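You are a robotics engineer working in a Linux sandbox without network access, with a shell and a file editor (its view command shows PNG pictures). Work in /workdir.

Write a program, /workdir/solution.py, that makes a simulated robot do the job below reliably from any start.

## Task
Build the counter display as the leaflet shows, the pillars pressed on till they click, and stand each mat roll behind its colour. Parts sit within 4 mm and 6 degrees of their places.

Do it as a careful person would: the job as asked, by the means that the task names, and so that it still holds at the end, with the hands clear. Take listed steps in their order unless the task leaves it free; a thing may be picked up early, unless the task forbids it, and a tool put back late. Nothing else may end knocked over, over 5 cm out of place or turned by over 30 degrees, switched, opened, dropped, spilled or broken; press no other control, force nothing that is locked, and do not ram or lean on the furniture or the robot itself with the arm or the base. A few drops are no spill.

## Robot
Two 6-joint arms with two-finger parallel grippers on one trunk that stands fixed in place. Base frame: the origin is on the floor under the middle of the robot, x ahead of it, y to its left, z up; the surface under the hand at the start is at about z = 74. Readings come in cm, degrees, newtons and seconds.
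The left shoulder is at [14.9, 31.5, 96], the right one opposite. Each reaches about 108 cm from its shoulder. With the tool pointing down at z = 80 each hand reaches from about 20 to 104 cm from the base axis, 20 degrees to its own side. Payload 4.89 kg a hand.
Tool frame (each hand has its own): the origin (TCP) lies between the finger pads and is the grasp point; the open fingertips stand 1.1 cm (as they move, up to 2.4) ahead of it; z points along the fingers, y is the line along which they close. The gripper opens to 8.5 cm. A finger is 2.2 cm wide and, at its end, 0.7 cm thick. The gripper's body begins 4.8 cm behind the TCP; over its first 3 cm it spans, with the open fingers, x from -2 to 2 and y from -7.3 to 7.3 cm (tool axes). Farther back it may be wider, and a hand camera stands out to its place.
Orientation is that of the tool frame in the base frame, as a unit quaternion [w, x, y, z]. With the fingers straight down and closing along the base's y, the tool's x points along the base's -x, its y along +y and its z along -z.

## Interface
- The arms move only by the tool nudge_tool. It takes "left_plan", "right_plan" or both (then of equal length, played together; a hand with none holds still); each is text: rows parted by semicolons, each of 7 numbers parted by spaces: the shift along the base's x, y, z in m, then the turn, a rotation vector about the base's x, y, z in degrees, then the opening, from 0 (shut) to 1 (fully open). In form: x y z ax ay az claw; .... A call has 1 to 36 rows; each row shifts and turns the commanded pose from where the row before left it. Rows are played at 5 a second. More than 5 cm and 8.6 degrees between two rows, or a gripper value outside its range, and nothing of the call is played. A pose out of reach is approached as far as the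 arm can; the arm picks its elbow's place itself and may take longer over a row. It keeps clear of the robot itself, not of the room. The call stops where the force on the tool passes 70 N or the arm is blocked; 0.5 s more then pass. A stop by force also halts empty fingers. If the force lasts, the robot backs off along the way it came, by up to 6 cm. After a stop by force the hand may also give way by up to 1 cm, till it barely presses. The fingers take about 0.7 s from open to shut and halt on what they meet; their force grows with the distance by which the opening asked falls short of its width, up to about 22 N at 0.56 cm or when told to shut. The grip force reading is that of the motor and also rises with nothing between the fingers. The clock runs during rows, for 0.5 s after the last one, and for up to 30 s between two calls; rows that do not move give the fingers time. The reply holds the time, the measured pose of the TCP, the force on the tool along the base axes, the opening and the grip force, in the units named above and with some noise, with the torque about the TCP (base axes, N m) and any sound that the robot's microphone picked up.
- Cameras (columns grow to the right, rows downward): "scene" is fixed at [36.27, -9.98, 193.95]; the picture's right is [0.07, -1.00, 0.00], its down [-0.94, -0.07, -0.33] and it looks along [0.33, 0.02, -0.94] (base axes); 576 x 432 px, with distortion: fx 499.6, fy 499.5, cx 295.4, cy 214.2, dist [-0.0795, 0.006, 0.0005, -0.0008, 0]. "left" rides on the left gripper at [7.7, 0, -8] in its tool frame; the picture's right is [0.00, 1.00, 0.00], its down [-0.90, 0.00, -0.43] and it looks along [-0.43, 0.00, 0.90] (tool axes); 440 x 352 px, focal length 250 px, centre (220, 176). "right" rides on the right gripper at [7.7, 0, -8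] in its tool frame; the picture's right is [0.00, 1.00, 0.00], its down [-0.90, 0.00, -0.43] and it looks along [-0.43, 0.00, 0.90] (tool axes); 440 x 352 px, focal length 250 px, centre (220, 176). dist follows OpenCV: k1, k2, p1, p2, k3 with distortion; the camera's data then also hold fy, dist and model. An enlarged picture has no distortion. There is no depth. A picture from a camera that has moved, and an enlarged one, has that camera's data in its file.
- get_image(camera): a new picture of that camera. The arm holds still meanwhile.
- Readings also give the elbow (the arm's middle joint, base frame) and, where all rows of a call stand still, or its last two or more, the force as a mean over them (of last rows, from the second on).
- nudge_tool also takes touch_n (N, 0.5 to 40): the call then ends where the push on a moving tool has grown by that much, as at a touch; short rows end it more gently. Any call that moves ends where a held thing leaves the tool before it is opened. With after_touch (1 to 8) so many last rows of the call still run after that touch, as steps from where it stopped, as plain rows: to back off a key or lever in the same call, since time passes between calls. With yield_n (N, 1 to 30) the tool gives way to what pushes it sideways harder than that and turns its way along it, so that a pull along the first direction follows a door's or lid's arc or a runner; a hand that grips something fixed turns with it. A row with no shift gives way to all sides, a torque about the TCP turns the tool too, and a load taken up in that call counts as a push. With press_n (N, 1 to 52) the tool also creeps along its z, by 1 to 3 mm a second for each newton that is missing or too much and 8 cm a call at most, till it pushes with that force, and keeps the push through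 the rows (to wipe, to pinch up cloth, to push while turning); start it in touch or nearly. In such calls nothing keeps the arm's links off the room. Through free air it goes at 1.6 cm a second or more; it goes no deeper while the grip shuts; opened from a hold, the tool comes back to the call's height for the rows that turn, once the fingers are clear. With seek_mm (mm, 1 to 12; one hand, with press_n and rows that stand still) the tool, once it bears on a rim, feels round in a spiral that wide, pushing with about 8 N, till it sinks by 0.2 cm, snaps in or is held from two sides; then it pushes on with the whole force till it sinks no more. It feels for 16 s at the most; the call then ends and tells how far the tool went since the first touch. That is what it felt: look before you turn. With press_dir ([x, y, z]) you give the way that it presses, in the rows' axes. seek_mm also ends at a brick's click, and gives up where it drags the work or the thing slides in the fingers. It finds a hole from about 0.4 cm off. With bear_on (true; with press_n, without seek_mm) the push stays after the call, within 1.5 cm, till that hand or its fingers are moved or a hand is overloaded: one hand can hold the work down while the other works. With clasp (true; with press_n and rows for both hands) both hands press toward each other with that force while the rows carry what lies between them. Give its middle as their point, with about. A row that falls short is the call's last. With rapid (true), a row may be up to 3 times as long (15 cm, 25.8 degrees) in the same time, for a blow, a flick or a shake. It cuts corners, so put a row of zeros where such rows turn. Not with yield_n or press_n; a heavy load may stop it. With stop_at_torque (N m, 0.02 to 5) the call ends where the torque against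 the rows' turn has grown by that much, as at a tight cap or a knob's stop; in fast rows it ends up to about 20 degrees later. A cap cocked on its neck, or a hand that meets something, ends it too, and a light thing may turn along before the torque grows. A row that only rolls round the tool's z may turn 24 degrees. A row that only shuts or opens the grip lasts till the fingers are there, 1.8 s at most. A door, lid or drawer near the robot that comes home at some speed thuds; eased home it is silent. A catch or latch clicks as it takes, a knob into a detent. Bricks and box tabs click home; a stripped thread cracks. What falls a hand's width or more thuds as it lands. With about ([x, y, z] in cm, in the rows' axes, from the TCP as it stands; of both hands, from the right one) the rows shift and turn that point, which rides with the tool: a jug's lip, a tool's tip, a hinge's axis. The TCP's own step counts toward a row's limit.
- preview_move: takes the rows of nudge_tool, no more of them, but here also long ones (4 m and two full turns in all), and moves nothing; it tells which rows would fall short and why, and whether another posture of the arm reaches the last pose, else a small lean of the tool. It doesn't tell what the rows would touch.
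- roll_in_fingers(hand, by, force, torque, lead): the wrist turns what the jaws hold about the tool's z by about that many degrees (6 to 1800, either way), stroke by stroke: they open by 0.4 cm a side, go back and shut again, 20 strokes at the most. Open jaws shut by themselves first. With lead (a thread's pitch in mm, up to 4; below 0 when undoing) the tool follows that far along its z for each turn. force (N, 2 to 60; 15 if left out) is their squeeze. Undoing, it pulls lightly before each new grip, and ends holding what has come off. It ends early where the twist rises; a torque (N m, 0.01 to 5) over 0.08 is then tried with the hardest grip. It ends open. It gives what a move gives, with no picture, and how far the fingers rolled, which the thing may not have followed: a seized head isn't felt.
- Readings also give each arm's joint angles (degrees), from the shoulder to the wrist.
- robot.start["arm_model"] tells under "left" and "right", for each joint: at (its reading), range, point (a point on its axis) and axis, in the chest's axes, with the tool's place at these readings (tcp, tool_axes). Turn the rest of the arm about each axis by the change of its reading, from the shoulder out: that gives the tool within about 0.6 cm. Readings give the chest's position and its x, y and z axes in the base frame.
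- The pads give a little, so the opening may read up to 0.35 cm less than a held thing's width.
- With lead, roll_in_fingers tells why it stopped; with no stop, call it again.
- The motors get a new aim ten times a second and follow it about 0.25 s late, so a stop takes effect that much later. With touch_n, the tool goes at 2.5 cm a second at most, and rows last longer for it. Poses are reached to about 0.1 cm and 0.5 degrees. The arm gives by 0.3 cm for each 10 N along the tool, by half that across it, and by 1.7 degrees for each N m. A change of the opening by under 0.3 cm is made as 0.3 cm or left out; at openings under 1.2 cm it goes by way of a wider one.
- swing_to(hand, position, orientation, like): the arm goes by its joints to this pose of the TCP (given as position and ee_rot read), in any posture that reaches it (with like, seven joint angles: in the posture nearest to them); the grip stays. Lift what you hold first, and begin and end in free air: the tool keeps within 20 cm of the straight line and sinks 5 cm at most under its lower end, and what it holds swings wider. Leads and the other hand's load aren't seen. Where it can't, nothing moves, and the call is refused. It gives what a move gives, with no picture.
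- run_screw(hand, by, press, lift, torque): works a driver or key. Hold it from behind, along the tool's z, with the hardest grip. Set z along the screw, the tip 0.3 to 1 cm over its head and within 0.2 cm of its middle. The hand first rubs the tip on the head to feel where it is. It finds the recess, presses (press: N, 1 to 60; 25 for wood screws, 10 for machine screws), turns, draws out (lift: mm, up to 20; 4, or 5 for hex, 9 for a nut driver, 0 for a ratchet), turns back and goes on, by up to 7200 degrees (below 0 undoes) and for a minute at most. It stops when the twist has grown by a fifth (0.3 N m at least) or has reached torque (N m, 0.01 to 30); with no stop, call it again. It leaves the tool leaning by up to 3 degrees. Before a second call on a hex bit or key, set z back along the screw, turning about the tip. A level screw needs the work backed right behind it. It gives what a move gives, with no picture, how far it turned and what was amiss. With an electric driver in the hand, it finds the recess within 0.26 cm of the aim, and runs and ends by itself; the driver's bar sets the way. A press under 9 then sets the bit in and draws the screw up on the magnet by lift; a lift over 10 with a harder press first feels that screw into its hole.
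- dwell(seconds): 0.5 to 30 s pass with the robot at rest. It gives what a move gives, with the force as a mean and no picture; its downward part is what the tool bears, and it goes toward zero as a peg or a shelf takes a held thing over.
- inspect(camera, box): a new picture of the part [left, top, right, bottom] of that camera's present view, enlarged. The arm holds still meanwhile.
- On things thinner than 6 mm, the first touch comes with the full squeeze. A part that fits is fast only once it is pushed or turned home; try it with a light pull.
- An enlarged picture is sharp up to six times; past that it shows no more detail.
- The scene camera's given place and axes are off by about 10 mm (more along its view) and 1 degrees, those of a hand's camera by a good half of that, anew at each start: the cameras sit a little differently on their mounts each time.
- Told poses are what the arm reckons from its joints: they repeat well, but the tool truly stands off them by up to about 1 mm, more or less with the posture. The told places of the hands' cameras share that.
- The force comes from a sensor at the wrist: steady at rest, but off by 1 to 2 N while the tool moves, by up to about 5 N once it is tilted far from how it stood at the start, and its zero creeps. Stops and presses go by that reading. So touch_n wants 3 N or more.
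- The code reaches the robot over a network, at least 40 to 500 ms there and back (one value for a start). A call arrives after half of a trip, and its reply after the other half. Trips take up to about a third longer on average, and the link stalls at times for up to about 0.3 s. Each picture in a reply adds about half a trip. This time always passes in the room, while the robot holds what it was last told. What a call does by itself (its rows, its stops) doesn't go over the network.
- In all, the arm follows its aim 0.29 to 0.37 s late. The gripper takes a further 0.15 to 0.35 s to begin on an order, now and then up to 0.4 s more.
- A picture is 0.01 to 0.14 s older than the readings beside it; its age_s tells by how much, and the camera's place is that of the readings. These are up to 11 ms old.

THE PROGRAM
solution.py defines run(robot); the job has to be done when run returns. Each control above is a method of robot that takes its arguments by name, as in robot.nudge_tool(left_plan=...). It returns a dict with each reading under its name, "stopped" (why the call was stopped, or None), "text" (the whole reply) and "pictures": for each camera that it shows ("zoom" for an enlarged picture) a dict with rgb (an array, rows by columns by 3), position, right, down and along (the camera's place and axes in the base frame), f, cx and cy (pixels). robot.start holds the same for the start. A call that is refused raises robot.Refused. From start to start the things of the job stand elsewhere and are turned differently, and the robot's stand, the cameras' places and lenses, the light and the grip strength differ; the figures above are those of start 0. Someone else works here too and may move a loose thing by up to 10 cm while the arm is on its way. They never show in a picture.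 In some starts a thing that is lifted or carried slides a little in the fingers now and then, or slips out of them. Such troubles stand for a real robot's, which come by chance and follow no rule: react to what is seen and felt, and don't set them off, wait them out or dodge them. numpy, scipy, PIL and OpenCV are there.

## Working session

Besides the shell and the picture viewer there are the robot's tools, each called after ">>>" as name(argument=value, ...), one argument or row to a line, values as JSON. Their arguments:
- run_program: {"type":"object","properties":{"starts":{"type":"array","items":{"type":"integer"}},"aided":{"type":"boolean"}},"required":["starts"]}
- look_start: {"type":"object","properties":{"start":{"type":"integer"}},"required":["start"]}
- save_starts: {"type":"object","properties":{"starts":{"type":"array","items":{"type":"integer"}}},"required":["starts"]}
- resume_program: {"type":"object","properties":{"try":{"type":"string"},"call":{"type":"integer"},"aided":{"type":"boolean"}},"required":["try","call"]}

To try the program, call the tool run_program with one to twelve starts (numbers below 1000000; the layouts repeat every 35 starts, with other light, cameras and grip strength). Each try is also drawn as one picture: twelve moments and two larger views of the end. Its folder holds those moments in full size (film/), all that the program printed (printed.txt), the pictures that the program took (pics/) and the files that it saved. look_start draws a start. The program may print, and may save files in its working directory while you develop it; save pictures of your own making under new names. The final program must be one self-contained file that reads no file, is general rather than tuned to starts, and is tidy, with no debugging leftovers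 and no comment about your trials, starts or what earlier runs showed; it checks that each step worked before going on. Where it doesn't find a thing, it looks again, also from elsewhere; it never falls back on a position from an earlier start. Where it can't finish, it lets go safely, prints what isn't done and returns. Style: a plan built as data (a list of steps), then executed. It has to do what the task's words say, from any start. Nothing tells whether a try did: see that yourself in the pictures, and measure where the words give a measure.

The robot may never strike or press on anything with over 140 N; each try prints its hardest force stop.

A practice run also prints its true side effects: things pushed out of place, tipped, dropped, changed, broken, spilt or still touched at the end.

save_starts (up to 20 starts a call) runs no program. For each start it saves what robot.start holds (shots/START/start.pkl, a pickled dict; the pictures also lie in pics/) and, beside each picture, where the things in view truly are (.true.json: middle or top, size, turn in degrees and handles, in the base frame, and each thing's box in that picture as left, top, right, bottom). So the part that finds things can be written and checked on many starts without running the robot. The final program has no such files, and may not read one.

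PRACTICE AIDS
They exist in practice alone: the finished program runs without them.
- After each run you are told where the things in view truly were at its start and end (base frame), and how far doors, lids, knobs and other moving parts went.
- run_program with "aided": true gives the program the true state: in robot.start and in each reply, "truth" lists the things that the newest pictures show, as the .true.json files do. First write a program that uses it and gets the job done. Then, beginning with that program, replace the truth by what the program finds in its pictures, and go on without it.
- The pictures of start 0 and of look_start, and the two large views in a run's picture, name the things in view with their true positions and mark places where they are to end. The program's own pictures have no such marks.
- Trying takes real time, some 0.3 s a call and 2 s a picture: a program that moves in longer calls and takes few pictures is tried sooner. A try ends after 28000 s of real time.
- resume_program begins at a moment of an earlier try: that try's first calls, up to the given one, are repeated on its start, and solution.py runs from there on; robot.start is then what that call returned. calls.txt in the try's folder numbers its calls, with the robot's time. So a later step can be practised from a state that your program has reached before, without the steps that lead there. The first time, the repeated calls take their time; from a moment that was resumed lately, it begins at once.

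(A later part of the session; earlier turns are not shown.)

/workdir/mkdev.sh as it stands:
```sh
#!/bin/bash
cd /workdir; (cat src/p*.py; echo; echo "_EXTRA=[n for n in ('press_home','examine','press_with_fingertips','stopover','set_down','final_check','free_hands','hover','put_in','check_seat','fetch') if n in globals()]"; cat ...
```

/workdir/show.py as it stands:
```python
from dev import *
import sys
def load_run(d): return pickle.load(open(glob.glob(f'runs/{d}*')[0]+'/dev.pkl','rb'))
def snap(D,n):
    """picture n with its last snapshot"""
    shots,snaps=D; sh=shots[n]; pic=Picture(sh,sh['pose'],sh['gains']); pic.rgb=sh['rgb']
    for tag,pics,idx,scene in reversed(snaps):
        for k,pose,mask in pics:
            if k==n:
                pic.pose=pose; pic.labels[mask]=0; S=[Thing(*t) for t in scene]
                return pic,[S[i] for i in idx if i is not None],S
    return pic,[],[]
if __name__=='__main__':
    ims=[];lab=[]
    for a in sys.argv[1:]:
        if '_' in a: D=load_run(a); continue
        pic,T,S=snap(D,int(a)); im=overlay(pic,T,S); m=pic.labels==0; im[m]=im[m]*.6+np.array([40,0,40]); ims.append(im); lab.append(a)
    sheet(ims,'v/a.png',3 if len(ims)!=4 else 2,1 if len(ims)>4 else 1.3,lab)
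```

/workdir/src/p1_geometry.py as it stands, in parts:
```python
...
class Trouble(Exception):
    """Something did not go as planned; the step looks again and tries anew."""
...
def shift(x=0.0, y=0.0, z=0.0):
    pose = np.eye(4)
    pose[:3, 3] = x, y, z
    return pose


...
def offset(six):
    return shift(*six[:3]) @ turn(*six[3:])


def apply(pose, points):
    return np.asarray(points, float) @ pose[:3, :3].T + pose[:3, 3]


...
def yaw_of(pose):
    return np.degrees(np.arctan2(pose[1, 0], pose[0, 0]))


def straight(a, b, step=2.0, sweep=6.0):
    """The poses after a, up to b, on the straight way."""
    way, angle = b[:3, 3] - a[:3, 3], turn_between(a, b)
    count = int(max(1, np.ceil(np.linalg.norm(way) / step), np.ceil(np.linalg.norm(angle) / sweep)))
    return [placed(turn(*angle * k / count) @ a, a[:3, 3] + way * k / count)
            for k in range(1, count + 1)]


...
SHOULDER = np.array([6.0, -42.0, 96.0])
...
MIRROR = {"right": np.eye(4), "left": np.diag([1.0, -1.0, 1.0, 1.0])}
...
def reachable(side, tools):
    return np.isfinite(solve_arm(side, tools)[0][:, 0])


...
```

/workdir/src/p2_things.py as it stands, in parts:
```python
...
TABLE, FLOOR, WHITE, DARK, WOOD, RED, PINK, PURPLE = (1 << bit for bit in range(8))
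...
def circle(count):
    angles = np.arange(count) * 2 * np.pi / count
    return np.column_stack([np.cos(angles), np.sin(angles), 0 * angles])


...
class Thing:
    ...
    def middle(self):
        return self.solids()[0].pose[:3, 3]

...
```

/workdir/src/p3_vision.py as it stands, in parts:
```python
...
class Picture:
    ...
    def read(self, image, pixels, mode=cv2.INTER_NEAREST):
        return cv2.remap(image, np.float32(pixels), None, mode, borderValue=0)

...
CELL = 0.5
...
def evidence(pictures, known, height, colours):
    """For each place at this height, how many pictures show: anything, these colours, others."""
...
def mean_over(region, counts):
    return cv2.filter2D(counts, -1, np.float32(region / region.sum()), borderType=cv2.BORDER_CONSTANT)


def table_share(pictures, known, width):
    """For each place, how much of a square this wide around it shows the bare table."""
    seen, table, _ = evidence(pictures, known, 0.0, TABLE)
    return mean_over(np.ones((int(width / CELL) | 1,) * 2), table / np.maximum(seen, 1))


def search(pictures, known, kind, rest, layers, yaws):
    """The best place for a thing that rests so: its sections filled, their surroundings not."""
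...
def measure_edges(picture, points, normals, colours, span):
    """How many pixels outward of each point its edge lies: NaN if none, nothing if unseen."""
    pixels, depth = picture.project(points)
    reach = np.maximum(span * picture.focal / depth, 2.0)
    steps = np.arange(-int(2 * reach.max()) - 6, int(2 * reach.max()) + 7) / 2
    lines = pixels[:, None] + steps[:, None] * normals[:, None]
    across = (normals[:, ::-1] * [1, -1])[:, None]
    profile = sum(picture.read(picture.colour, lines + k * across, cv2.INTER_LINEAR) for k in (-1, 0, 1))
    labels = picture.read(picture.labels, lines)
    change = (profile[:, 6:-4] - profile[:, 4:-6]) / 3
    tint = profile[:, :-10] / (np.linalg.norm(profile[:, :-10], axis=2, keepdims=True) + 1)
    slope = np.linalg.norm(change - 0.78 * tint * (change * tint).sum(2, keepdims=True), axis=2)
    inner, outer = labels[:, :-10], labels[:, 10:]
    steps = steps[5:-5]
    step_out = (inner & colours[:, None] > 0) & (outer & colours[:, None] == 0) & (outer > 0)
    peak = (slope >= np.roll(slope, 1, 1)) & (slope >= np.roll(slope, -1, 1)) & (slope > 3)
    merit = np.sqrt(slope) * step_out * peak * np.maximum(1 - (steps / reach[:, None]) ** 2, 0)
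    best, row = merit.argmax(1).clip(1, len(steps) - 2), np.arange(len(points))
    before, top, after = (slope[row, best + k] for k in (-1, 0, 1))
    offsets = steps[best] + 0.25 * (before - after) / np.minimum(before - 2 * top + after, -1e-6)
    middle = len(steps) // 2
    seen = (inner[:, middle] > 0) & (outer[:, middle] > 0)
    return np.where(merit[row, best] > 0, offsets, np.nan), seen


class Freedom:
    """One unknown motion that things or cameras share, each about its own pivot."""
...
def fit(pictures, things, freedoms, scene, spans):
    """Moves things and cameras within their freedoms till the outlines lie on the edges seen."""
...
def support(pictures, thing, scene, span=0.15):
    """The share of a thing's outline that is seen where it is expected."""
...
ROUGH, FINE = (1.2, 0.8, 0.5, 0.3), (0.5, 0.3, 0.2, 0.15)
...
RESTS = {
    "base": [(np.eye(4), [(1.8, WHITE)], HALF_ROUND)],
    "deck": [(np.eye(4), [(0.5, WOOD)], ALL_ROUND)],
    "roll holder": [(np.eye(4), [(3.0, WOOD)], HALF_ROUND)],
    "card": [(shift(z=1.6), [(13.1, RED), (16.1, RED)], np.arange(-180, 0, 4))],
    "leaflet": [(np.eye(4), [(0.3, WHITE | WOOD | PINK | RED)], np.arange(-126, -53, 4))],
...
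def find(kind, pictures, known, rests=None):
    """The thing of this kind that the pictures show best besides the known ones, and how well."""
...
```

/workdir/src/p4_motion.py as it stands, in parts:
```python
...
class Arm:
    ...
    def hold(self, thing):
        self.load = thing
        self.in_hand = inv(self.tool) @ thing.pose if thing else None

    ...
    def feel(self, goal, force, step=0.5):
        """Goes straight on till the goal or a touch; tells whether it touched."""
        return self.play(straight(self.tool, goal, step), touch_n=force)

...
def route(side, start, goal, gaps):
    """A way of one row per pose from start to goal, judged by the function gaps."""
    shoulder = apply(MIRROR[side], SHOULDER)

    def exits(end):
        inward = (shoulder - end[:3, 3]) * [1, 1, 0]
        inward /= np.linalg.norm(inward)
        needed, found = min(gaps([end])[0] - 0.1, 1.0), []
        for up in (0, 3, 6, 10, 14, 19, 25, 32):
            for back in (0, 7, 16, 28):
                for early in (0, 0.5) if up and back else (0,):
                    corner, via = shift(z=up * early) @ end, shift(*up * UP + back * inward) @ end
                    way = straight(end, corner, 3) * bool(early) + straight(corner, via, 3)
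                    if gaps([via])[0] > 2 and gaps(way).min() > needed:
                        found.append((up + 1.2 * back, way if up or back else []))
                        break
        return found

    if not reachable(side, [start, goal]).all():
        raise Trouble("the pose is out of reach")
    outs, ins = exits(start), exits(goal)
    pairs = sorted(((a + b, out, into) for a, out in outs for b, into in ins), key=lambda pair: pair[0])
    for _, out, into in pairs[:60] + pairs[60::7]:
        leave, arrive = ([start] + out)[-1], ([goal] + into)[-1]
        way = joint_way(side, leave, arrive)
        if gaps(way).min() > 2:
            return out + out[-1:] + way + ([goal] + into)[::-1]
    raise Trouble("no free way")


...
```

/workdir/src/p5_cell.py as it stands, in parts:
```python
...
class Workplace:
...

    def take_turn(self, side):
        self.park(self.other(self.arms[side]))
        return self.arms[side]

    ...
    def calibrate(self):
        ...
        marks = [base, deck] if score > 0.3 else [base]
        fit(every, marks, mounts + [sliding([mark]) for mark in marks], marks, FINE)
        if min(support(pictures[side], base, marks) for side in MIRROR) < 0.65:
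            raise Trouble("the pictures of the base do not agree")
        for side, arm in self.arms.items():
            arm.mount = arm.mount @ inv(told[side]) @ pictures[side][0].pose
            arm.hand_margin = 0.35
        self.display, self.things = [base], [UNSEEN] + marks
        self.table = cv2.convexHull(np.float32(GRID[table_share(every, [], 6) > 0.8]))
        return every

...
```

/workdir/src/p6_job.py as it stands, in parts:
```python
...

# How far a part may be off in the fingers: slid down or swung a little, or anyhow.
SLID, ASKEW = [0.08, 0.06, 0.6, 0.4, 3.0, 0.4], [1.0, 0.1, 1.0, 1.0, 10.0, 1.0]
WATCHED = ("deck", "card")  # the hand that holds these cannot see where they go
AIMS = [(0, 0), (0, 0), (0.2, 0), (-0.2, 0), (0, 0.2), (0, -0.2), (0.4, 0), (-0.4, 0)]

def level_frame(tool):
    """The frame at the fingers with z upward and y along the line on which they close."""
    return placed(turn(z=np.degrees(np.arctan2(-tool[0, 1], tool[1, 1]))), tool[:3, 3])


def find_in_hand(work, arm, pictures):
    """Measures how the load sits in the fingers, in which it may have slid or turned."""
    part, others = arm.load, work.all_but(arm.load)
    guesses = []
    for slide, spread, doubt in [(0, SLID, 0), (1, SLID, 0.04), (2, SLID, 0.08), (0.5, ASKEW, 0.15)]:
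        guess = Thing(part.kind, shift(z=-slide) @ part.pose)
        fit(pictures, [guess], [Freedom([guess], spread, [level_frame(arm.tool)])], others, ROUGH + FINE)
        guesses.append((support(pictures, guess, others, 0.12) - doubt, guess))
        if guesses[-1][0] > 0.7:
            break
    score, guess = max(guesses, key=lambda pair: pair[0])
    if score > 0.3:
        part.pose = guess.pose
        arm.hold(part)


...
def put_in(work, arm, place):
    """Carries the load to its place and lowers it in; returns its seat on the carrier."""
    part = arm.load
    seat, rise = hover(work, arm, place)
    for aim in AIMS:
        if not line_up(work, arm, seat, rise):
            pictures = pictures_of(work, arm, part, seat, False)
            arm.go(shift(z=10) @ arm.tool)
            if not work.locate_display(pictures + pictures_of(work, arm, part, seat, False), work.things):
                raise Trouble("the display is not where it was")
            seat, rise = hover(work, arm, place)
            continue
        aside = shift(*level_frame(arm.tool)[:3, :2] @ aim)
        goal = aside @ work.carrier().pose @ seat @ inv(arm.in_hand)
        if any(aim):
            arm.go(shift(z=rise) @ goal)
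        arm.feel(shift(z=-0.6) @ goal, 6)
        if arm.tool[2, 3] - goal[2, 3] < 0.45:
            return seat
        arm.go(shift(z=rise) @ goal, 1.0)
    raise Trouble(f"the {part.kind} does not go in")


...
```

```bash
cd /workdir && cut -c1-190 runs/010_start6/log.txt; echo; cut -c1-190 runs/010_start0/log.txt | head -70
```

```text
  75.8 #31   LOCATE True base [ 77.89 -10.81] 0.97 [-0.01 -0.01  0.  ] | deck [ 81.64 -45.09] 0.98 [-0.06  0.01  0.  ] | red  [77.96 10.93] 0.65 [-0.04 -0.07  0.  ] | pink [75.6   5.67] 0.63
  75.8 #31  STEP pillar 1 on its stud
  75.8 #31    PICK pillar right grip 3 tilt 0 at [ 74.73 -26.57  74.  ] cost 0.0
 111.5 #33     settle pillar False pic 14 moved [0. 0. 0.] sup 0.39 err [0.03 0.03 0.05] yaw 176.6/-94.0 tilt 0.0/0
 111.5 #33     !! pick_up Trouble the pillar is not where it was
 111.5 #33  free_hands -> 
 148.5 #46    settle purple roll False pic 15 moved [0. 0. 0.] sup 0.47 err [-0.09  0.16  0.  ] yaw 48.4/-15.0 tilt 0.0/0
 148.5 #46   LOCATE True base [ 77.9  -10.84] 0.96 [ 0.   -0.04  0.  ] | deck [ 81.63 -45.13] 0.98 [-0.07 -0.03  0.  ] | red  [77.94 10.9 ] 0.57 [-0.06 -0.1   0.  ] | pink [75.64  5.74] 0.55
 148.5 #46  STEP pillar 1 on its stud
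 162.3 #47    PICK pillar right grip 3 tilt 0 at [ 74.68 -26.62  74.  ] cost 0.0
 167.0 #49     settle pillar False pic 21 moved [0. 0. 0.] sup 0.36 err [-0.02 -0.02  0.05] yaw 169.2/-94.0 tilt 0.0/0
 167.0 #49     !! pick_up Trouble the pillar is not where it was
 167.0 #49  free_hands -> 
 204.3 #62    settle purple roll False pic 22 moved [0. 0. 0.] sup 0.42 err [-0.09  0.16  0.  ] yaw 48.4/-15.0 tilt 0.0/0
 204.3 #62    settle purple roll False pic 22 moved [0. 0. 0.] sup 0.55 err [ 0.07 -0.03  0.  ] yaw 49.9/-15.0 tilt 0.0/0
 204.3 #62   LOCATE True base [ 77.89 -10.83] 0.96 [-0.01 -0.03  0.  ] | deck [ 81.63 -45.09] 0.98 [-0.07  0.01  0.  ] | red  [77.91 10.93] 0.58 [-0.09 -0.07  0.  ] | pink [75.61  5.72] 0.53
 204.3 #62  STEP pillar 1 on its stud
 218.6 #63    PICK pillar right grip 3 tilt 0 at [ 79.08 -25.09  74.  ] cost 0.0
 223.6 #65     settle pillar True pic 28 moved [-0.05  0.17  0.  ] sup 0.51 err [-0.07  0.09  0.05] yaw 173.0/-78.0 tilt 0.0/0
 227.9 #67     . r 5 None   p [79.02, -24.92, 79.07] F [-0.3, 0.4, 0.5] gap 3.76
 235.7 #72    sight False pic 29 inhand [0.02 0.1  0.05] [-0.06 -0.22  0.01] sup 0.74 carrier [0. 0.] -0.00 sup 0.00 err [-0.11  0.15 -0.01] yaw 11.5/-75.0 tilt 0.1/0 | err [-9.21  2.57  0. 
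 238.4 #75    settle base False pic 30 moved [0. 0. 0.] sup 0.00 err [-9.21  2.57  0.  ] yaw -168.4/-169.0 tilt 0.0/0
 238.4 #75    !! put_in Trouble the display is not where it was
 238.4 #75     !! travel Trouble the pose is out of reach
 238.4 #75     !! travel Trouble the pose is out of reach
 238.4 #75     !! travel Trouble the pose is out of reach
 238.4 #75  END real 168s cpu 64s pics 32

  74.2 #31   LOCATE True base [83.05 -6.89] 0.95 [-0.05  0.01  0.  ] | deck [ 86.94 -38.2 ] 0.99 [-0.06  0.    0.  ] | red  [73.43 18.27] 0.81 [-0.07  0.17  0.  ] | pink [70.17 13.35] 0.83 [
  74.2 #31  STEP pillar 1 on its stud
  74.2 #31    PICK pillar right grip 4 tilt 15 at [ 60.7  -27.76  74.  ] cost 0.0
 110.0 #33     settle pillar True pic 14 moved [-0.06 -0.04  0.  ] sup 0.65 err [-0.06 -0.01  0.05] yaw 10.3/-93.0 tilt 0.0/0
 114.3 #35     . r 5 None   p [60.47, -27.69, 79.06] F [-0.5, -0.2, 0.8] gap 3.8
 123.9 #40    sight True pic 15 inhand [ 0.02 -0.02  0.  ] [ 0.47 -0.02 -0.15] sup 0.88 carrier [-0.07 -0.01] 0.01 sup 0.89 err [-0.13 -0.04 -0.03] yaw 8.5/-81.0 tilt 0.4/0 | err [-0.12 -0. 
 128.4 #42    . r 6    p [94.66, -8.43, 81.15] F [0.0, 0.0, 1.9] gap 1.98
 130.5 #43    . r 20  heard snap p [94.6, -8.46, 81.05] F [-0.7, -0.5, 1.8] gap 1.98
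 130.5 #43   press_home -> True
 133.9 #46    CHECK pic 16 off [-0.12  0.    0.19] [-0.04 -0.93 -0.01] sup 0.71 carrier 0.91 err [-0.23 -0.07  0.14] yaw 8.7/-81.0 tilt 0.9/0
 133.9 #46  STEP pillar 2 on its stud
 133.9 #46    PICK pillar right grip 3 tilt 0 at [ 64.36 -20.53  74.  ] cost 0.0
 139.4 #48     settle pillar True pic 17 moved [-0.09 -0.02  0.  ] sup 0.46 err [-0.13 -0.05  0.05] yaw 179.5/-96.0 tilt 0.0/0
 143.9 #50     . r 5 None   p [64.29, -20.56, 79.14] F [0.6, 0.8, 0.3] gap 3.76
 152.1 #55    sight True pic 18 inhand [ 0.04 -0.05  0.  ] [-0.2  -0.05  0.  ] sup 0.70 carrier [0.05 0.01] -0.05 sup 0.89 err [-0.13 -0.04 -0.04] yaw 8.8/-86.0 tilt 0.7/1 | err [-0.06  0.03
 156.3 #57    . r 6    p [88.02, -17.52, 82.05] F [0.6, 0.0, 1.2] gap 2.01
 157.6 #59    sight True pic 19 inhand [ 0.02  0.   -0.02] [ 0.02 -0.06  0.01] sup 0.76 carrier [0.04 0.01] -0.03 sup 0.89 err [-0.13 -0.02  0.05] yaw 8.3/-87.0 tilt 0.4/1 | err [-0.02  0.04
 161.3 #61    . r 6    p [87.99, -17.59, 81.89] F [0.1, -0.1, -0.8] gap 2.01
 162.8 #63    sight True pic 20 inhand [ 0.02 -0.   -0.06] [-0.07  0.13  0.01] sup 0.75 carrier [-0.03 -0.01] 0.07 sup 0.89 err [-0.11 -0.12  0.04] yaw 8.3/-87.0 tilt 0.3/0 | err [-0.05  0.0
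 167.8 #66    . r 6    p [88.22, -17.56, 82.03] F [0.4, -0.1, 1.1] gap 2.01
 169.1 #68    sight True pic 21 inhand [-0.    0.01  0.02] [ 0.07  0.13 -0.  ] sup 0.83 carrier [-0.    0.05] 0.01 sup 0.89 err [-0.17 -0.06  0.03] yaw 8.8/-86.0 tilt 0.3/1 | err [-0.05  0.0
 171.0 #70    sight True pic 22 inhand [ 0.02 -0.   -0.03] [-0.09 -0.05  0.02] sup 0.78 carrier [ 0.01 -0.05] 0.02 sup 0.89 err [-0.18 -0.02  0.07] yaw 8.3/-87.0 tilt 0.3/1 | err [-0.04  0.0
 176.2 #73    . r 6    p [87.89, -17.62, 81.17] F [0.9, -0.2, 1.0] gap 2.01
 178.1 #74    . r 20  heard snap p [87.87, -17.63, 81.03] F [-0.1, 0.3, 1.2] gap 2.01
 178.1 #74   press_home -> True
 181.8 #77    CHECK pic 23 off [-0.17 -0.02  0.35] [-0.07 -0.76  0.01] sup 0.54 carrier 0.81 err [-0.27 -0.05  0.3 ] yaw 8.7/-86.0 tilt 0.8/0
 181.8 #77  STEP pillar 3 on its stud
 188.2 #79     settle pillar True pic 24 moved [-0. -0.  0.] sup 0.85 err [-0.03  0.04  0.  ] yaw 0.0/0.0 tilt 90.0/90
 188.2 #79    examine -> 
 188.2 #79    PICK pillar right grip 10 tilt 45 at [ 60.72 -16.46  75.  ] cost 0.0
 194.0 #81     settle pillar True pic 25 moved [-0.02 -0.08  0.  ] sup 0.84 err [-0.05 -0.03  0.  ] yaw 0.2/0.0 tilt 90.0/90
 198.3 #83     . r 5 None   p [66.58, -16.53, 76.66] F [2.5, -1.1, -1.0] gap 3.76
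 208.9 #88    sight True pic 26 inhand [ 0.04 -0.05  0.05] [-0.12 -2.03  0.16] sup 0.88 carrier [ 0.07 -0.1 ] -0.02 sup 0.95 err [ 0.05  0.01 -0.05] yaw 23.8/-157.0 tilt 1.6/2 | err [ 0.01 -
 213.4 #90    . r 6    p [76.55, 3.2, 81.99] F [0.7, 0.4, 2.4] gap 1.98
 215.6 #91    . r 20  heard snap p [76.47, 3.2, 81.84] F [0.8, 0.5, 2.6] gap 2.01
 215.6 #91   press_home -> True
 219.2 #94    CHECK pic 27 off [-0.11  0.12  0.06] [-0.01 -3.15  0.01] sup 0.92 carrier 0.94 err [-0.37 -0.15  0.01] yaw 23.7/-157.0 tilt 3.1/0
 219.2 #94  STEP pillar 4 on its stud
 225.9 #96     settle pillar True pic 28 moved [0. 0. 0.] sup 0.76 err [-0.09  0.04  0.  ] yaw 139.5/140.0 tilt 90.0/90
 225.9 #96    examine -> 
 232.3 #97    PICK pillar left grip 9 tilt -45 at [ 70.41 -31.86  75.  ] cost 0.0
 240.2 #99     settle pillar False pic 29 moved [0. 0. 0.] sup 0.24 err [-0.09  0.04  0.  ] yaw 139.5/140.0 tilt 90.0/90
 240.2 #99     !! pick_up Trouble the pillar is not where it was
 240.2 #99  free_hands -> 
 285.8 #113  LOCATE True base [83.04 -6.87] 0.92 [-0.06  0.03  0.  ] | pill [94.79 -8.43] 0.85 [-0.01 -0.03 -0.05] | pill [ 88.04 -17.62] 0.85 [-0.06 -0.02 -0.05] | pill [78.03  3.88] 0.78 [
 285.8 #113 STEP pillar 4 on its stud
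 304.0 #116    settle pillar True pic 36 moved [ 0. -0.  0.] sup 0.90 err [-0.06 -0.    0.  ] yaw 139.7/140.0 tilt 90.0/90
 304.0 #116   examine -> 
 310.5 #117   PICK pillar left grip 9 tilt -45 at [ 70.45 -31.9   75.  ] cost 0.0
 318.3 #119    settle pillar False pic 37 moved [0. 0. 0.] sup 0.23 err [-0.06 -0.    0.  ] yaw 139.7/140.0 tilt 90.0/90
 318.3 #119    !! pick_up Trouble the pillar is not where it was
 318.3 #119 free_hands -> 
 363.5 #133  LOCATE True base [83.05 -6.86] 0.92 [-0.05  0.04  0.  ] | pill [94.8  -8.42] 0.90 [ 0.   -0.02 -0.05] | pill [ 88.06 -17.61] 0.85 [-0.04 -0.01 -0.05] | pill [78.04  3.89] 0.74 [
 363.5 #133 STEP pillar 4 on its stud
 381.6 #136    settle pillar True pic 44 moved [-0. -0.  0.] sup 0.92 err [-0.04  0.    0.  ] yaw 139.7/140.0 tilt 90.0/90
 381.6 #136   examine -> 
 388.3 #137   PICK pillar left grip 9 tilt -45 at [ 70.47 -31.9   75.  ] cost 0.0
 396.1 #139    settle pillar False pic 45 moved [0. 0. 0.] sup 0.23 err [-0.04  0.    0.  ] yaw 139.7/140.0 tilt 90.0/90
 396.1 #139    !! pick_up Trouble the pillar is not where it was
 396.1 #139 free_hands -> 
 441.4 #153  LOCATE True base [83.04 -6.86] 0.94 [-0.06  0.04  0.  ] | pill [94.8  -8.43] 0.89 [-0.   -0.03 -0.05] | pill [ 88.05 -17.62] 0.86 [-0.05 -0.02 -0.05] | pill [78.04  3.89] 0.76 [
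 441.4 #153 STEP pillar 4 on its stud
 459.1 #156    settle pillar True pic 52 moved [-0. -0.  0.] sup 0.88 err [-0.02  0.    0.  ] yaw 139.6/140.0 tilt 90.0/90
 459.1 #156   examine -> 
 465.5 #157   PICK pillar left grip 9 tilt -45 at [ 70.48 -31.9   75.  ] cost 0.0
 473.3 #159    settle pillar False pic 53 moved [0. 0. 0.] sup 0.24 err [-0.02  0.    0.  ] yaw 139.6/140.0 tilt 90.0/90
 473.3 #159    !! pick_up Trouble the pillar is not where it was
 473.3 #159 free_hands -> 
 518.7 #173  LOCATE True base [83.04 -6.85] 0.94 [-0.06  0.05  0.  ] | pill [94.8  -8.41] 0.87 [-0.   -0.01 -0.05] | pill [ 88.05 -17.6 ] 0.85 [-0.05  0.   -0.05] | pill [78.03  3.9 ] 0.74 [
 518.7 #173 STEP pillar 4 on its stud
```

```bash
cd /workdir && python3 show.py 010_start6 14 21 29 30 31 010_start0 17 29 19 23
```

```text
(no output)
```

View /workdir/v/a.png

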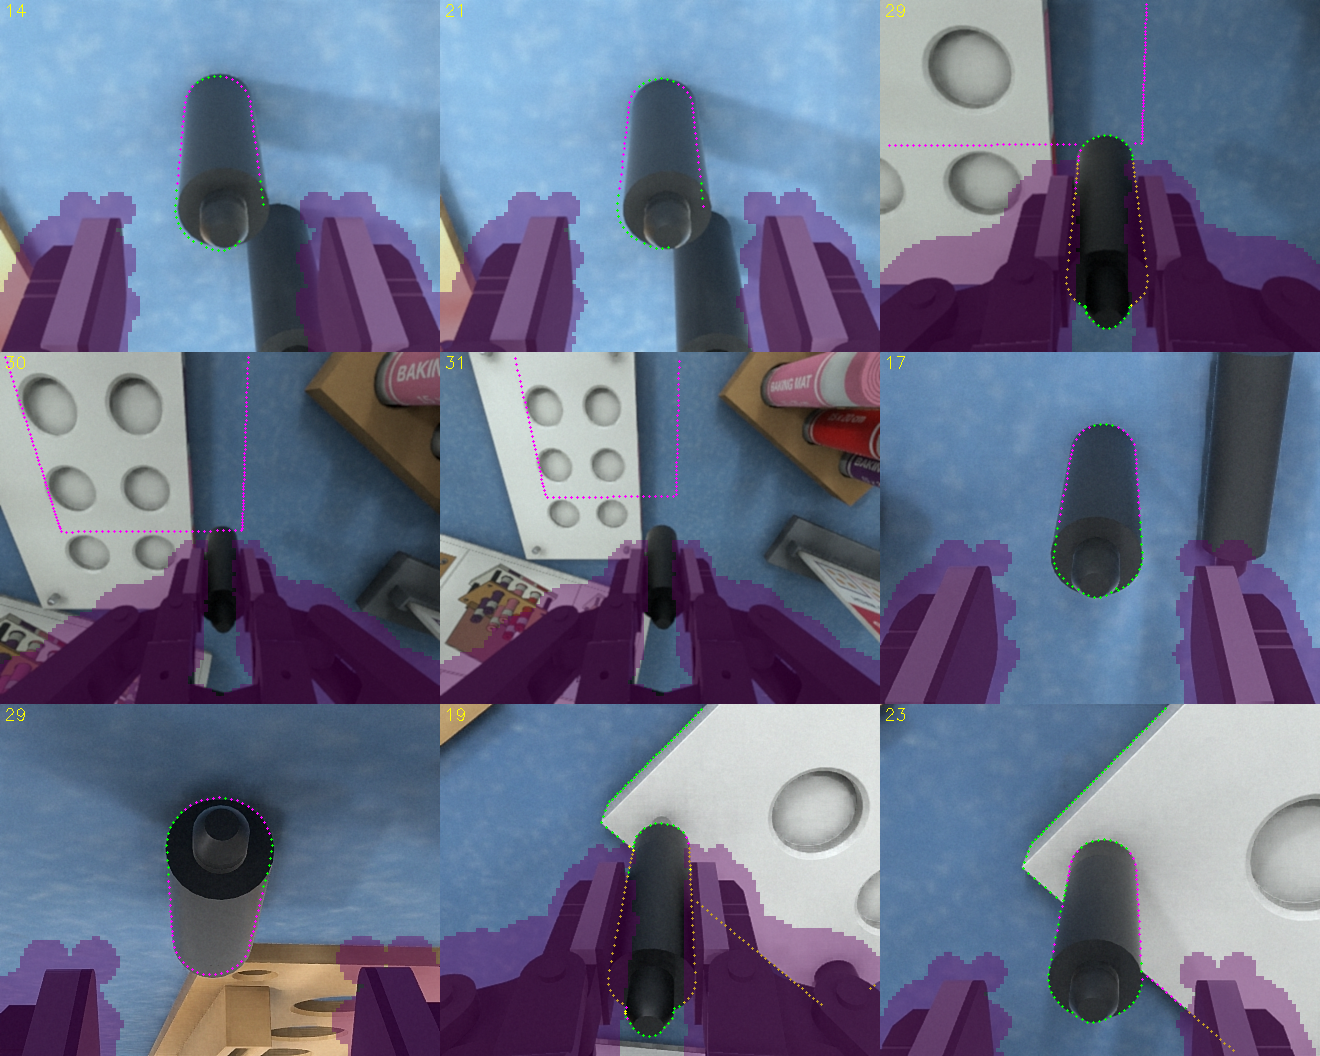

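```bash
cd /workdir && python3 - <<'E'
p='src/p3_vision.py'; s=open(p).read()
s=s.replace('''    peak = (slope >= np.roll''','''    glossy = (colours[:, None] == DARK) & (inner & (DARK | TABLE | WHITE) > 0) & (outer > 0)
    step_out |= glossy & (profile[:, :-10, 2] < 0.87 * profile[:, 10:, 2])  # mirrors its surroundings
    peak = (slope >= np.roll''')
open(p,'w').write(s)
E
python3 show.py 010_start6 14 21 010_start0 17 29 19 23 ; cat > t10.py <<'E'
from show import *
D=load_run('010_start6')
P=[snap(D,n)[0] for n in (30,31)]
S=snap(D,30)[2]
held=[t for t in S if t.kind=='pillar' and t.pose[2,3]>76]
sc,th=search(P,held,'base',*RESTS['base'][0]); print(sc,th.pose[:2,3],yaw_of(th.pose))
sc,th=find('base',P,held); print(sc,th.pose[:2,3],yaw_of(th.pose))
seen,al,ot=evidence(P,held,1.8,WHITE)
ts=table_share(P,held,12+2*16)
cv2.imwrite('v/b.png',cv2.resize(np.hstack([np.dstack([seen,al,ot])*120,np.dstack([ts]*3)*255]),None,fx=2.5,fy=2.5,interpolation=cv2.INTER_NEAREST))
print(ts.max())
E
python3 t10.py
```

```text
0.0 [ 48. -66.] 0.0
0.0 [ 48. -66.] 0.0
0.29484913[ WARN:0@1.339] global loadsave.cpp:1063 imwrite_ Unsupported depth image for selected encoder is fallbacked to CV_8U.
```

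View /workdir/v/a.png

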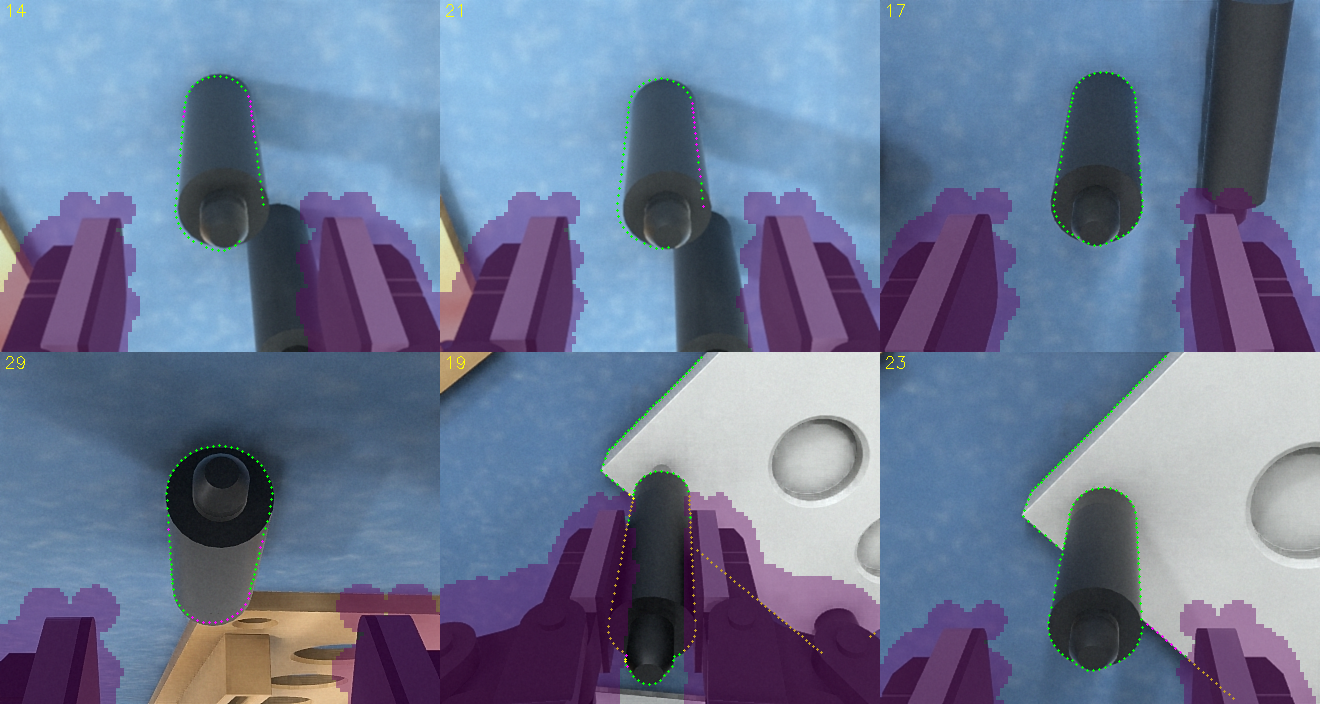

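```bash
cd /workdir && sed -n 52,58p runs/010_start0/calls.txt && cat > solution.py <<'E'
import numpy as np
def run(robot):
    S={'p':np.array(robot.start['right_position'],float)}
    def call(rows,**k):
        r=robot.nudge_tool(right_plan='; '.join(f'{x/100:.5f} {y/100:.5f} {z/100:.5f} 0 0 0 0' for x,y,z in rows),**k)
        S['p']=np.array(r['right_position'],float); S['r']=r; return r
    def go(g,step=1.0,still=1,**k):
        d=np.array(g)-S['p']; n=int(np.linalg.norm(d)/step)+1
        return call([d/n]*n+[(0,0,0)]*still,**k)
    ref=np.array([87.87,-17.63])
    out=[]
    for name in ('t6','t12','y','y2','wig'):
        line=name
        for k,off in enumerate((0.1,0.15,0.2,0.25,0.3)):
            for d in ((1,0),(-1,0),(0,1)) if k%2 else ((0,-1),(-.7,.7),(.7,.7)):
                xy=ref+off*np.array(d)
                go([*xy,82.8]); go([*xy,82.6]); e=S['p'][:2]-xy
                if name=='t6': go([*xy,80.6],.5,0,touch_n=6)
                if name=='t12': go([*xy,80.6],.25,0,touch_n=11)
                if name=='y': go([*xy,80.9],.15,0,touch_n=9,yield_n=1.5)
                if name=='y2':
                    go([*xy,80.6],.5,0,touch_n=5)
                    call([(0,0,0)]*8,press_n=7,yield_n=1)
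                if name=='wig':
                    go([*xy,80.6],.5,0,touch_n=5)
                    if S['p'][2]>81.4:
                        a=np.arange(0,25)*np.pi/6; r=np.minimum(a/np.pi,1)*0.22*np.minimum((a[-1]-a)/1.5,1)
                        P=np.column_stack([r*np.cos(a),r*np.sin(a),0*a])
                        call(np.diff(P,axis=0),press_n=3)
                p=S['p']; ok=p[2]<81.45
                line+=f' {off}:{"IN" if ok else round(p[2]-81.15,2)}'+('!' if S['r'].get('heard') else '')
                if S['r'].get('heard'): print(line); return
                if ok:
                    if name in('t6','t12'): line+=f'(F{S["r"]["right_wrist_force"][:2]})'
                    line+=f'[{np.linalg.norm(p[:2]-ref):.2f}]'
                    r=call([(0,0,0)]*3,yield_n=1) 
                    ref=S['p'][:2].copy()
                out.append(e)
                go([*S['p'][:2],82.8])
        print(line, 'ref',ref.round(2))
    print(np.std(out,0),np.abs(out).max(0))
E
```

```text
52 146.9 s nudge_tool
53 148.7 s nudge_tool
54 152.1 s nudge_tool
55 152.3 s inspect
56 154.5 s nudge_tool
57 156.3 s nudge_tool
58 157.6 s nudge_tool
```

>>> resume_program(
  try="010_start0",
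  call=56,
)

```text
start 0: the program ran to its end; ended at 250 s after 68 calls; force stops 0; side effects: cd pillar1 is still touched; picture: runs/011_start0/film.png
truly, at the start (base frame, cm): display base middle [83.1, -6.9, 75.5], turned 144.0 degrees; mat roll middle [73.5, 18.1, 82.1], turned 25.0 degrees; mat roll middle [65.4, 16.7, 82.1], turned 75.0 degrees; header card middle [96.4, 25.0, 83.1], turned -93.0 degrees; mat roll middle [72.1, 26.2, 82.1], turned -125.0 degrees; mat roll middle [70.2, 13.3, 82.1], turned 125.0 degrees; hole deck middle [87.0, -38.2, 75.3], turned 133.0 degrees; mat roll middle [76.9, 22.8, 82.1], turned -75.0 degrees; mat roll middle [68.8, 21.4, 82.1], turned -25.0 degrees; pillar middle [64.3, -16.5, 75.0], turned 0.0 degrees; pillar middle [64.4, -20.5, 77.5], turned -96.0 degrees; pillar middle [67.8, -29.6, 75.0], turned 140.0 degrees; pillar middle [60.7, -27.8, 77.5], turned -93.0 degrees
truly, at the end (base frame, cm): display base middle [82.9, -7.0, 75.5], turned 142.0 degrees; mat roll middle [73.5, 18.1, 82.1], turned 25.0 degrees; mat roll middle [65.4, 16.7, 82.1], turned 75.0 degrees; header card middle [96.4, 25.0, 83.1], turned -93.0 degrees; mat roll middle [72.1, 26.2, 82.1], turned -125.0 degrees; mat roll middle [70.2, 13.3, 82.1], turned 125.0 degrees; hole deck middle [87.0, -38.2, 75.3], turned 133.0 degrees; mat roll middle [76.9, 22.8, 82.1], turned -75.0 degrees; mat roll middle [68.8, 21.4, 82.1], turned -25.0 degrees; pillar middle [64.3, -16.5, 75.0], turned 0.0 degrees; pillar middle [87.8, -17.8, 79.6], turned -81.0 degrees; pillar middle [67.8, -29.6, 75.0], turned 140.0 degrees; pillar middle [94.6, -8.8, 79.6], turned -82.0 degrees; leaflet middle [112.8, -15.0, 87.3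], turned -90.0 degrees; roll holder middle [71.1, 19.8, 75.6], turned -125.0 degrees; card holder middle [96.4, 25.0, 75.7], turned -93.0 degrees
t6 0.1:IN(F[0.0, 0.6])[0.02] 0.1:IN(F[0.6, -0.2])[0.06] 0.1:IN(F[0.8, 0.2])[0.02] 0.15:0.76 0.15:0.9 0.15:IN(F[0.6, 0.2])[0.07] 0.2:IN(F[0.7, 1.6])[0.15] 0.2:0.89 0.2:0.88 0.25:1.55 0.25:1.56 0.25:1.56 0.3:1.57 0.3:1.57 0.3:1.58 ref [ 87.84 -17.72]
t12 0.1:1.43!
```

```bash
cd /workdir && cat > solution.py <<'E'
import numpy as np
def run(robot):
    S={'p':np.array(robot.start['right_position'],float)}
    def call(rows,**k):
        r=robot.nudge_tool(right_plan='; '.join(f'{x/100:.5f} {y/100:.5f} {z/100:.5f} 0 0 0 0' for x,y,z in rows),**k)
        S['p']=np.array(r['right_position'],float); S['r']=r; return r
    def go(g,step=1.0,still=1,**k):
        d=np.array(g)-S['p']; n=int(np.linalg.norm(d)/step)+1
        return call([d/n]*n+[(0,0,0)]*still,**k)
    ref=np.array([87.87,-17.63]); out=[]
    for off,d in ((.2,(1,0)),(.2,(0,1)),(.25,(-1,0)),(.25,(0,-1)),(.3,(.7,.7)),(.3,(-.7,.7)),(.35,(.7,-.7))):
        xy=ref+off*np.array(d)
        go([*xy,84.2]); go([*xy,84.0]); e=S['p'][:2]-xy
        go([*xy,80.6],.5,0,touch_n=5); z0=S['p'][2]; e2=S['p'][:2]-xy
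        a=np.arange(0,33)*np.pi/6; r=np.minimum(a/(3*np.pi),1)*0.25*np.minimum((a[-1]-a)/1.5,1)
        P=np.column_stack([r*np.cos(a),r*np.sin(a),0*a]); t=S['r']['clock']
        r=call(np.diff(P,axis=0),press_n=2.5)
        print(off,d,e.round(2),e2.round(2),z0,'->',S['p'][2],(S['p'][:2]-ref).round(2),r['right_wrist_force'],r.get('heard'),r['stopped'],round(r['clock']-t,1))
        if z0-S['p'][2]>0.5: ref=S['p'][:2].copy()
        go([*S['p'][:2],84.2])
E
```

```text
(no output)
```

>>> resume_program(
  try="010_start0",
  call=56,
)

```text
start 0: the program ran to its end; ended at 251 s after 35 calls; force stops 0; side effects: cd pillar1 is still touched; picture: runs/012_start0/film.png
truly, at the start (base frame, cm): display base middle [83.1, -6.9, 75.5], turned 144.0 degrees; mat roll middle [73.5, 18.1, 82.1], turned 25.0 degrees; mat roll middle [65.4, 16.7, 82.1], turned 75.0 degrees; header card middle [96.4, 25.0, 83.1], turned -93.0 degrees; mat roll middle [72.1, 26.2, 82.1], turned -125.0 degrees; mat roll middle [70.2, 13.3, 82.1], turned 125.0 degrees; hole deck middle [87.0, -38.2, 75.3], turned 133.0 degrees; mat roll middle [76.9, 22.8, 82.1], turned -75.0 degrees; mat roll middle [68.8, 21.4, 82.1], turned -25.0 degrees; pillar middle [64.3, -16.5, 75.0], turned 0.0 degrees; pillar middle [64.4, -20.5, 77.5], turned -96.0 degrees; pillar middle [67.8, -29.6, 75.0], turned 140.0 degrees; pillar middle [60.7, -27.8, 77.5], turned -93.0 degrees
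truly, at the end (base frame, cm): display base middle [83.0, -6.8, 75.5], turned 144.0 degrees; mat roll middle [73.5, 18.1, 82.1], turned 25.0 degrees; mat roll middle [65.4, 16.7, 82.1], turned 75.0 degrees; header card middle [96.4, 25.0, 83.1], turned -93.0 degrees; mat roll middle [72.1, 26.2, 82.1], turned -125.0 degrees; mat roll middle [70.2, 13.3, 82.1], turned 125.0 degrees; hole deck middle [87.0, -38.2, 75.3], turned 133.0 degrees; mat roll middle [76.9, 22.8, 82.1], turned -75.0 degrees; mat roll middle [68.8, 21.4, 82.1], turned -25.0 degrees; pillar middle [64.3, -16.5, 75.0], turned 0.0 degrees; pillar middle [88.4, -17.5, 82.6], turned -85.0 degrees; pillar middle [67.8, -29.6, 75.0], turned 140.0 degrees; pillar middle [94.8, -8.2, 79.6], turned -80.0 degrees; leaflet middle [112.8, -15.0, 87.3], turned -90.0 degrees; roll holder middle [71.1, 19.8, 75.6], turned -125.0 degrees; card holder middle [96.4, 25.0, 75.7], turned -93.0 degrees
0.2 (1, 0) [-0.    0.03] [0.02 0.02] 82.04 -> 81.16 [0.14 0.02] [-0.8, 0.4, 3.0] None None 7.3
0.2 (0, 1) [-0.07 -0.01] [ 0.01 -0.09] 81.87 -> 81.15 [-0.02  0.27] [0.9, 1.4, 2.1] None None 7.4
0.25 (-1, 0) [-0.02 -0.03] [ 0.   -0.02] 82.06 -> 81.97 [-0.27  0.01] [1.3, -0.9, 2.2] None None 7.3
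0.25 (0, -1) [0.02 0.  ] [ 0.05 -0.03] 82.02 -> 81.71 [-0.04 -0.07] [-1.2, 2.1, 1.0] None None 7.4
0.3 (0.7, 0.7) [ 0.01 -0.02] [0.06 0.01] 82.03 -> 82.03 [0.22 0.25] [-0.9, 1.2, 2.3] None None 7.3
0.3 (-0.7, 0.7) [-0.02 -0.06] [0.02 0.05] 82.03 -> 82.03 [-0.27  0.24] [-1.3, 0.2, 3.6] None None 7.3
0.35 (0.7, -0.7) [-0.    0.02] [0.03 0.02] 82.03 -> 81.85 [ 0.16 -0.15] [-3.6, 1.2, 2.2] None None 7.3
```

```bash
cd /workdir && python3 - <<'E'
p='src/p3_vision.py'; s=open(p).read()
s=s.replace('''    return mean_over(np.ones((int(width / CELL) | 1,) * 2), table / np.maximum(seen, 1))''','''    square = np.ones((int(width / CELL) | 1,) * 2)
    return mean_over(square, table / np.maximum(seen, 1)) / (mean_over(square, seen.clip(0, 1)) + 0.1)''')
open(p,'w').write(s)
p='src/p5_cell.py'; s=open(p).read()
s=s.replace("table_share(every, [], 6) > 0.8","table_share(every, [], 6) > 0.75")
s=s.replace('''    def take_turn(self, side):''','''    def rise(self, arm, height):
        """Goes straight up by so much, or as far as that is free."""
        way = straight(arm.tool, shift(z=height) @ arm.tool)
        gaps = self.gaps(arm)([arm.tool] + way)
        free = np.logical_and.accumulate(gaps[1:] > min(gaps[0] - 0.1, 1.0))
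        if free.any():
            arm.go(way[free.sum() - 1])

    def take_turn(self, side):''')
open(p,'w').write(s)
p='src/p4_motion.py'; s=open(p).read()
s=s.replace('''    if not reachable(side, [start, goal]).all():
        raise Trouble("the pose is out of reach")
''','''    if not reachable(side, start)[0]:
        steps = [shift(*step) @ start for step in length_and_ways]
''') if 0 else s
s=s.replace('''    if not reachable(side, [start, goal]).all():
        raise Trouble("the pose is out of reach")
''','''    if not reachable(side, start)[0]:
        near = [start @ offset(sign * size * row) for size in (1, 2.5, 4) for sign in (-1, 1)
                for row in np.diag([1, 1, 1, 2, 2, 2])]
        start = max(near, key=lambda tool: gaps([tool])[0])
        first = [start]
    if not reachable(side, [start, goal]).all():
        raise Trouble("the pose is out of reach")
''').replace("    shoulder = apply(MIRROR[side], SHOULDER)\n\n    def exits","    shoulder, first = apply(MIRROR[side], SHOULDER), []\n\n    def exits").replace("return out + out[-1:] + way","return first + out + out[-1:] + way")
open(p,'w').write(s)
p='src/p6_job.py'; s=open(p).read()
s=s.replace('''# How far a part may be off in the fingers: slid down or swung a little, or anyhow.
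SLID, ASKEW = [0.08, 0.06, 0.6, 0.4, 3.0, 0.4], [1.0, 0.1, 1.0, 1.0, 10.0, 1.0]
''','''# How far a part may be off in the fingers: as it was gripped, slid down, or anyhow.
HELD = [0.15, 0.08, 0.03, 0.4, 2.0, 0.4]
SLID = [0.06, 0.08, 0.6, 0.4, 3.0, 0.4]
ASKEW = [1.0, 0.1, 1.0, 1.0, 10.0, 1.0]
''')
s=s.replace('''AIMS = [(0, 0), (0, 0), (0.2, 0), (-0.2, 0), (0, 0.2), (0, -0.2), (0.4, 0), (-0.4, 0)]''','''AIMS = [np.zeros(3)] * 2 + list(0.19 * circle(6)[[0, 3, 1, 4, 2, 5]]) + list(0.38 * circle(2))''')
s=s.replace('''    guesses = []
    for slide, spread, doubt in [(0, SLID, 0), (1, SLID, 0.04), (2, SLID, 0.08), (0.5, ASKEW, 0.15)]:
        guess = Thing(part.kind, shift(z=-slide) @ part.pose)
        fit(pictures, [guess], [Freedom([guess], spread, [level_frame(arm.tool)])], others, ROUGH + FINE)
        guesses.append((support(pictures, guess, others, 0.12) - doubt, guess))
        if guesses[-1][0] > 0.7:
            break
    score, guess = max(guesses, key=lambda pair: pair[0])
    if score > 0.3:
        part.pose = guess.pose
        arm.hold(part)
''','''
    def fitted(slide, spread, doubt):
        guess = Thing(part.kind, shift(z=-slide) @ part.pose)
        fit(pictures, [guess], [Freedom([guess], spread, [level_frame(arm.tool)])], others, ROUGH + FINE)
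        return support(pictures, guess, others, 0.12) - doubt, guess

    score, guess = fitted(0, SLID, 0)
    if abs(guess.middle()[2] - part.middle()[2]) < 0.35:
        score, guess = fitted(0, HELD, 0)
    if score < 0.7:
        score, guess = max((score, guess), fitted(1, SLID, 0.04), fitted(2, SLID, 0.08),
                           fitted(0.5, ASKEW, 0.15), key=lambda pair: pair[0])
    if score > 0.3:
        part.pose = guess.pose
        arm.hold(part)
''')
s=s.replace("            arm.go(shift(z=10) @ arm.tool)\n","            work.rise(arm, 12)\n")
s=s.replace("aside = shift(*level_frame(arm.tool)[:3, :2] @ aim)","aside = shift(*level_frame(arm.tool)[:3, :3] @ aim)")
s=s.replace('''        arm.feel(shift(z=-0.6) @ goal, 6)
        if arm.tool[2, 3] - goal[2, 3] < 0.45:
            return seat
        arm.go(shift(z=rise) @ goal, 1.0)
''','''        arm.feel(shift(z=-0.6) @ goal, 9 if part.kind == "pillar" else 6)
        short = arm.tool[2, 3] - goal[2, 3]
        if short < 0.45:
            return seat
        arm.go(shift(z=max(rise, short + 1.2)) @ goal, 1.0)
''')
open(p,'w').write(s)
E
./mkdev.sh; python3 t10.py
```

```text
0.6586142 [ 87.  -13.5] 12.0
0.5481084769204159 [ 87.04 -13.23] 11.29480513551844
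0.56487596[ WARN:0@1.679] global loadsave.cpp:1063 imwrite_ Unsupported depth image for selected encoder is fallbacked to CV_8U.
```

>>> run_program(
  starts=[6,0],
  aided=true,
)

```text
start 6: the program ran to its end; ended at 1367 s after 689 calls; force stops 0; side effects: none; picture: runs/013_start6/film.png
truly, at the start (base frame, cm): display base middle [77.9, -10.8, 75.5], turned -168.0 degrees; mat roll middle [78.0, 11.0, 82.1], turned 35.0 degrees; mat roll middle [70.3, 8.2, 82.1], turned 85.0 degrees; header card middle [93.6, 23.4, 83.1], turned -101.0 degrees; mat roll middle [75.1, 18.7, 82.1], turned -115.0 degrees; mat roll middle [75.6, 5.8, 82.1], turned 135.0 degrees; hole deck middle [81.7, -45.1, 75.3], turned -74.0 degrees; mat roll middle [80.4, 16.3, 82.1], turned -65.0 degrees; mat roll middle [72.7, 13.4, 82.1], turned -15.0 degrees; pillar middle [62.5, -26.0, 77.5], turned -106.0 degrees; pillar middle [79.1, -25.0, 77.5], turned -78.0 degrees; pillar middle [74.7, -26.6, 77.5], turned -94.0 degrees; pillar middle [62.2, -32.1, 77.5], turned -124.0 degrees; roll holder middle [75.4, 12.2, 75.6], turned -115.0 degrees; card holder middle [93.6, 23.4, 75.7], turned -101.0 degrees
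truly, at the end (base frame, cm): display base middle [78.0, -10.8, 75.5], turned -168.0 degrees; mat roll middle [78.0, 11.0, 82.1], turned 35.0 degrees; mat roll middle [70.3, 8.2, 82.1], turned 85.0 degrees; header card middle [93.6, 23.4, 83.1], turned -101.0 degrees; mat roll middle [75.1, 18.7, 82.1], turned -115.0 degrees; mat roll middle [75.6, 5.8, 82.1], turned 135.0 degrees; hole deck middle [88.4, -43.0, 75.3], turned -74.0 degrees; mat roll middle [80.4, 16.3, 82.1], turned -65.0 degrees; mat roll middle [72.7, 13.4, 82.1], turned -15.0 degrees; pillar middle [66.6, -7.3, 79.6], turned -93.0 degrees; pillar middle [87.0, -3.1, 79.6], turned -70.0 degrees; pillar middle [89.3, -14.3, 79.6], turned -76.0 degrees; pillar middle [68.9, -18.4, 79.6], turned -93.0 degrees
pillar 2 on its stud: the pillar has slipped out of the fingers
the deck on the pillars: the deck does not go in
the deck on the pillars: the deck does not go in
the deck on the pillars: the deck does not go in
the deck on the pillars: the deck is not where it was
the deck on the pillars: the deck does not go in
gave up on the deck on the pillars
Not done: the deck on the pillars, the back red roll, the back pink roll, the front red roll, the back purple roll, the front pink roll, the front purple roll, the header card in its slot

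start 0: the program ran to its end; ended at 709 s after 293 calls; force stops 0; side effects: none; picture: runs/013_start0/film.png
truly, at the start (base frame, cm): display base middle [83.1, -6.9, 75.5], turned 144.0 degrees; mat roll middle [73.5, 18.1, 82.1], turned 25.0 degrees; mat roll middle [65.4, 16.7, 82.1], turned 75.0 degrees; header card middle [96.4, 25.0, 83.1], turned -93.0 degrees; mat roll middle [72.1, 26.2, 82.1], turned -125.0 degrees; mat roll middle [70.2, 13.3, 82.1], turned 125.0 degrees; hole deck middle [87.0, -38.2, 75.3], turned 133.0 degrees; mat roll middle [76.9, 22.8, 82.1], turned -75.0 degrees; mat roll middle [68.8, 21.4, 82.1], turned -25.0 degrees; pillar middle [64.3, -16.5, 75.0], turned 0.0 degrees; pillar middle [64.4, -20.5, 77.5], turned -96.0 degrees; pillar middle [67.8, -29.6, 75.0], turned 140.0 degrees; pillar middle [60.7, -27.8, 77.5], turned -93.0 degrees
truly, at the end (base frame, cm): display base middle [83.0, -6.9, 75.5], turned 145.0 degrees; mat roll middle [73.5, 18.1, 82.1], turned 25.0 degrees; mat roll middle [65.4, 16.7, 82.1], turned 75.0 degrees; header card middle [96.4, 25.0, 83.1], turned -93.0 degrees; mat roll middle [72.1, 26.2, 82.1], turned -125.0 degrees; mat roll middle [70.2, 13.3, 82.1], turned 125.0 degrees; hole deck middle [86.1, -32.3, 75.3], turned 132.0 degrees; mat roll middle [76.9, 22.8, 82.1], turned -75.0 degrees; mat roll middle [68.8, 21.4, 82.1], turned -25.0 degrees; pillar middle [77.8, 3.8, 79.6], turned -156.0 degrees; pillar middle [94.8, -8.2, 79.6], turned -87.0 degrees; pillar middle [71.3, -5.5, 79.6], turned 40.0 degrees; pillar middle [88.3, -17.5, 79.6], turned -89.0 degrees
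the deck on the pillars: the deck is not where it was
the deck on the pillars: the display is not where it was
the deck on the pillars: the display is not where it was
the deck on the pillars: the display is not where it was
the deck on the pillars: the display is not where it was
gave up on the deck on the pillars
Not done: the deck on the pillars, the front red roll, the back red roll, the front pink roll, the back pink roll, the front purple roll, the back purple roll, the header card in its slot
```

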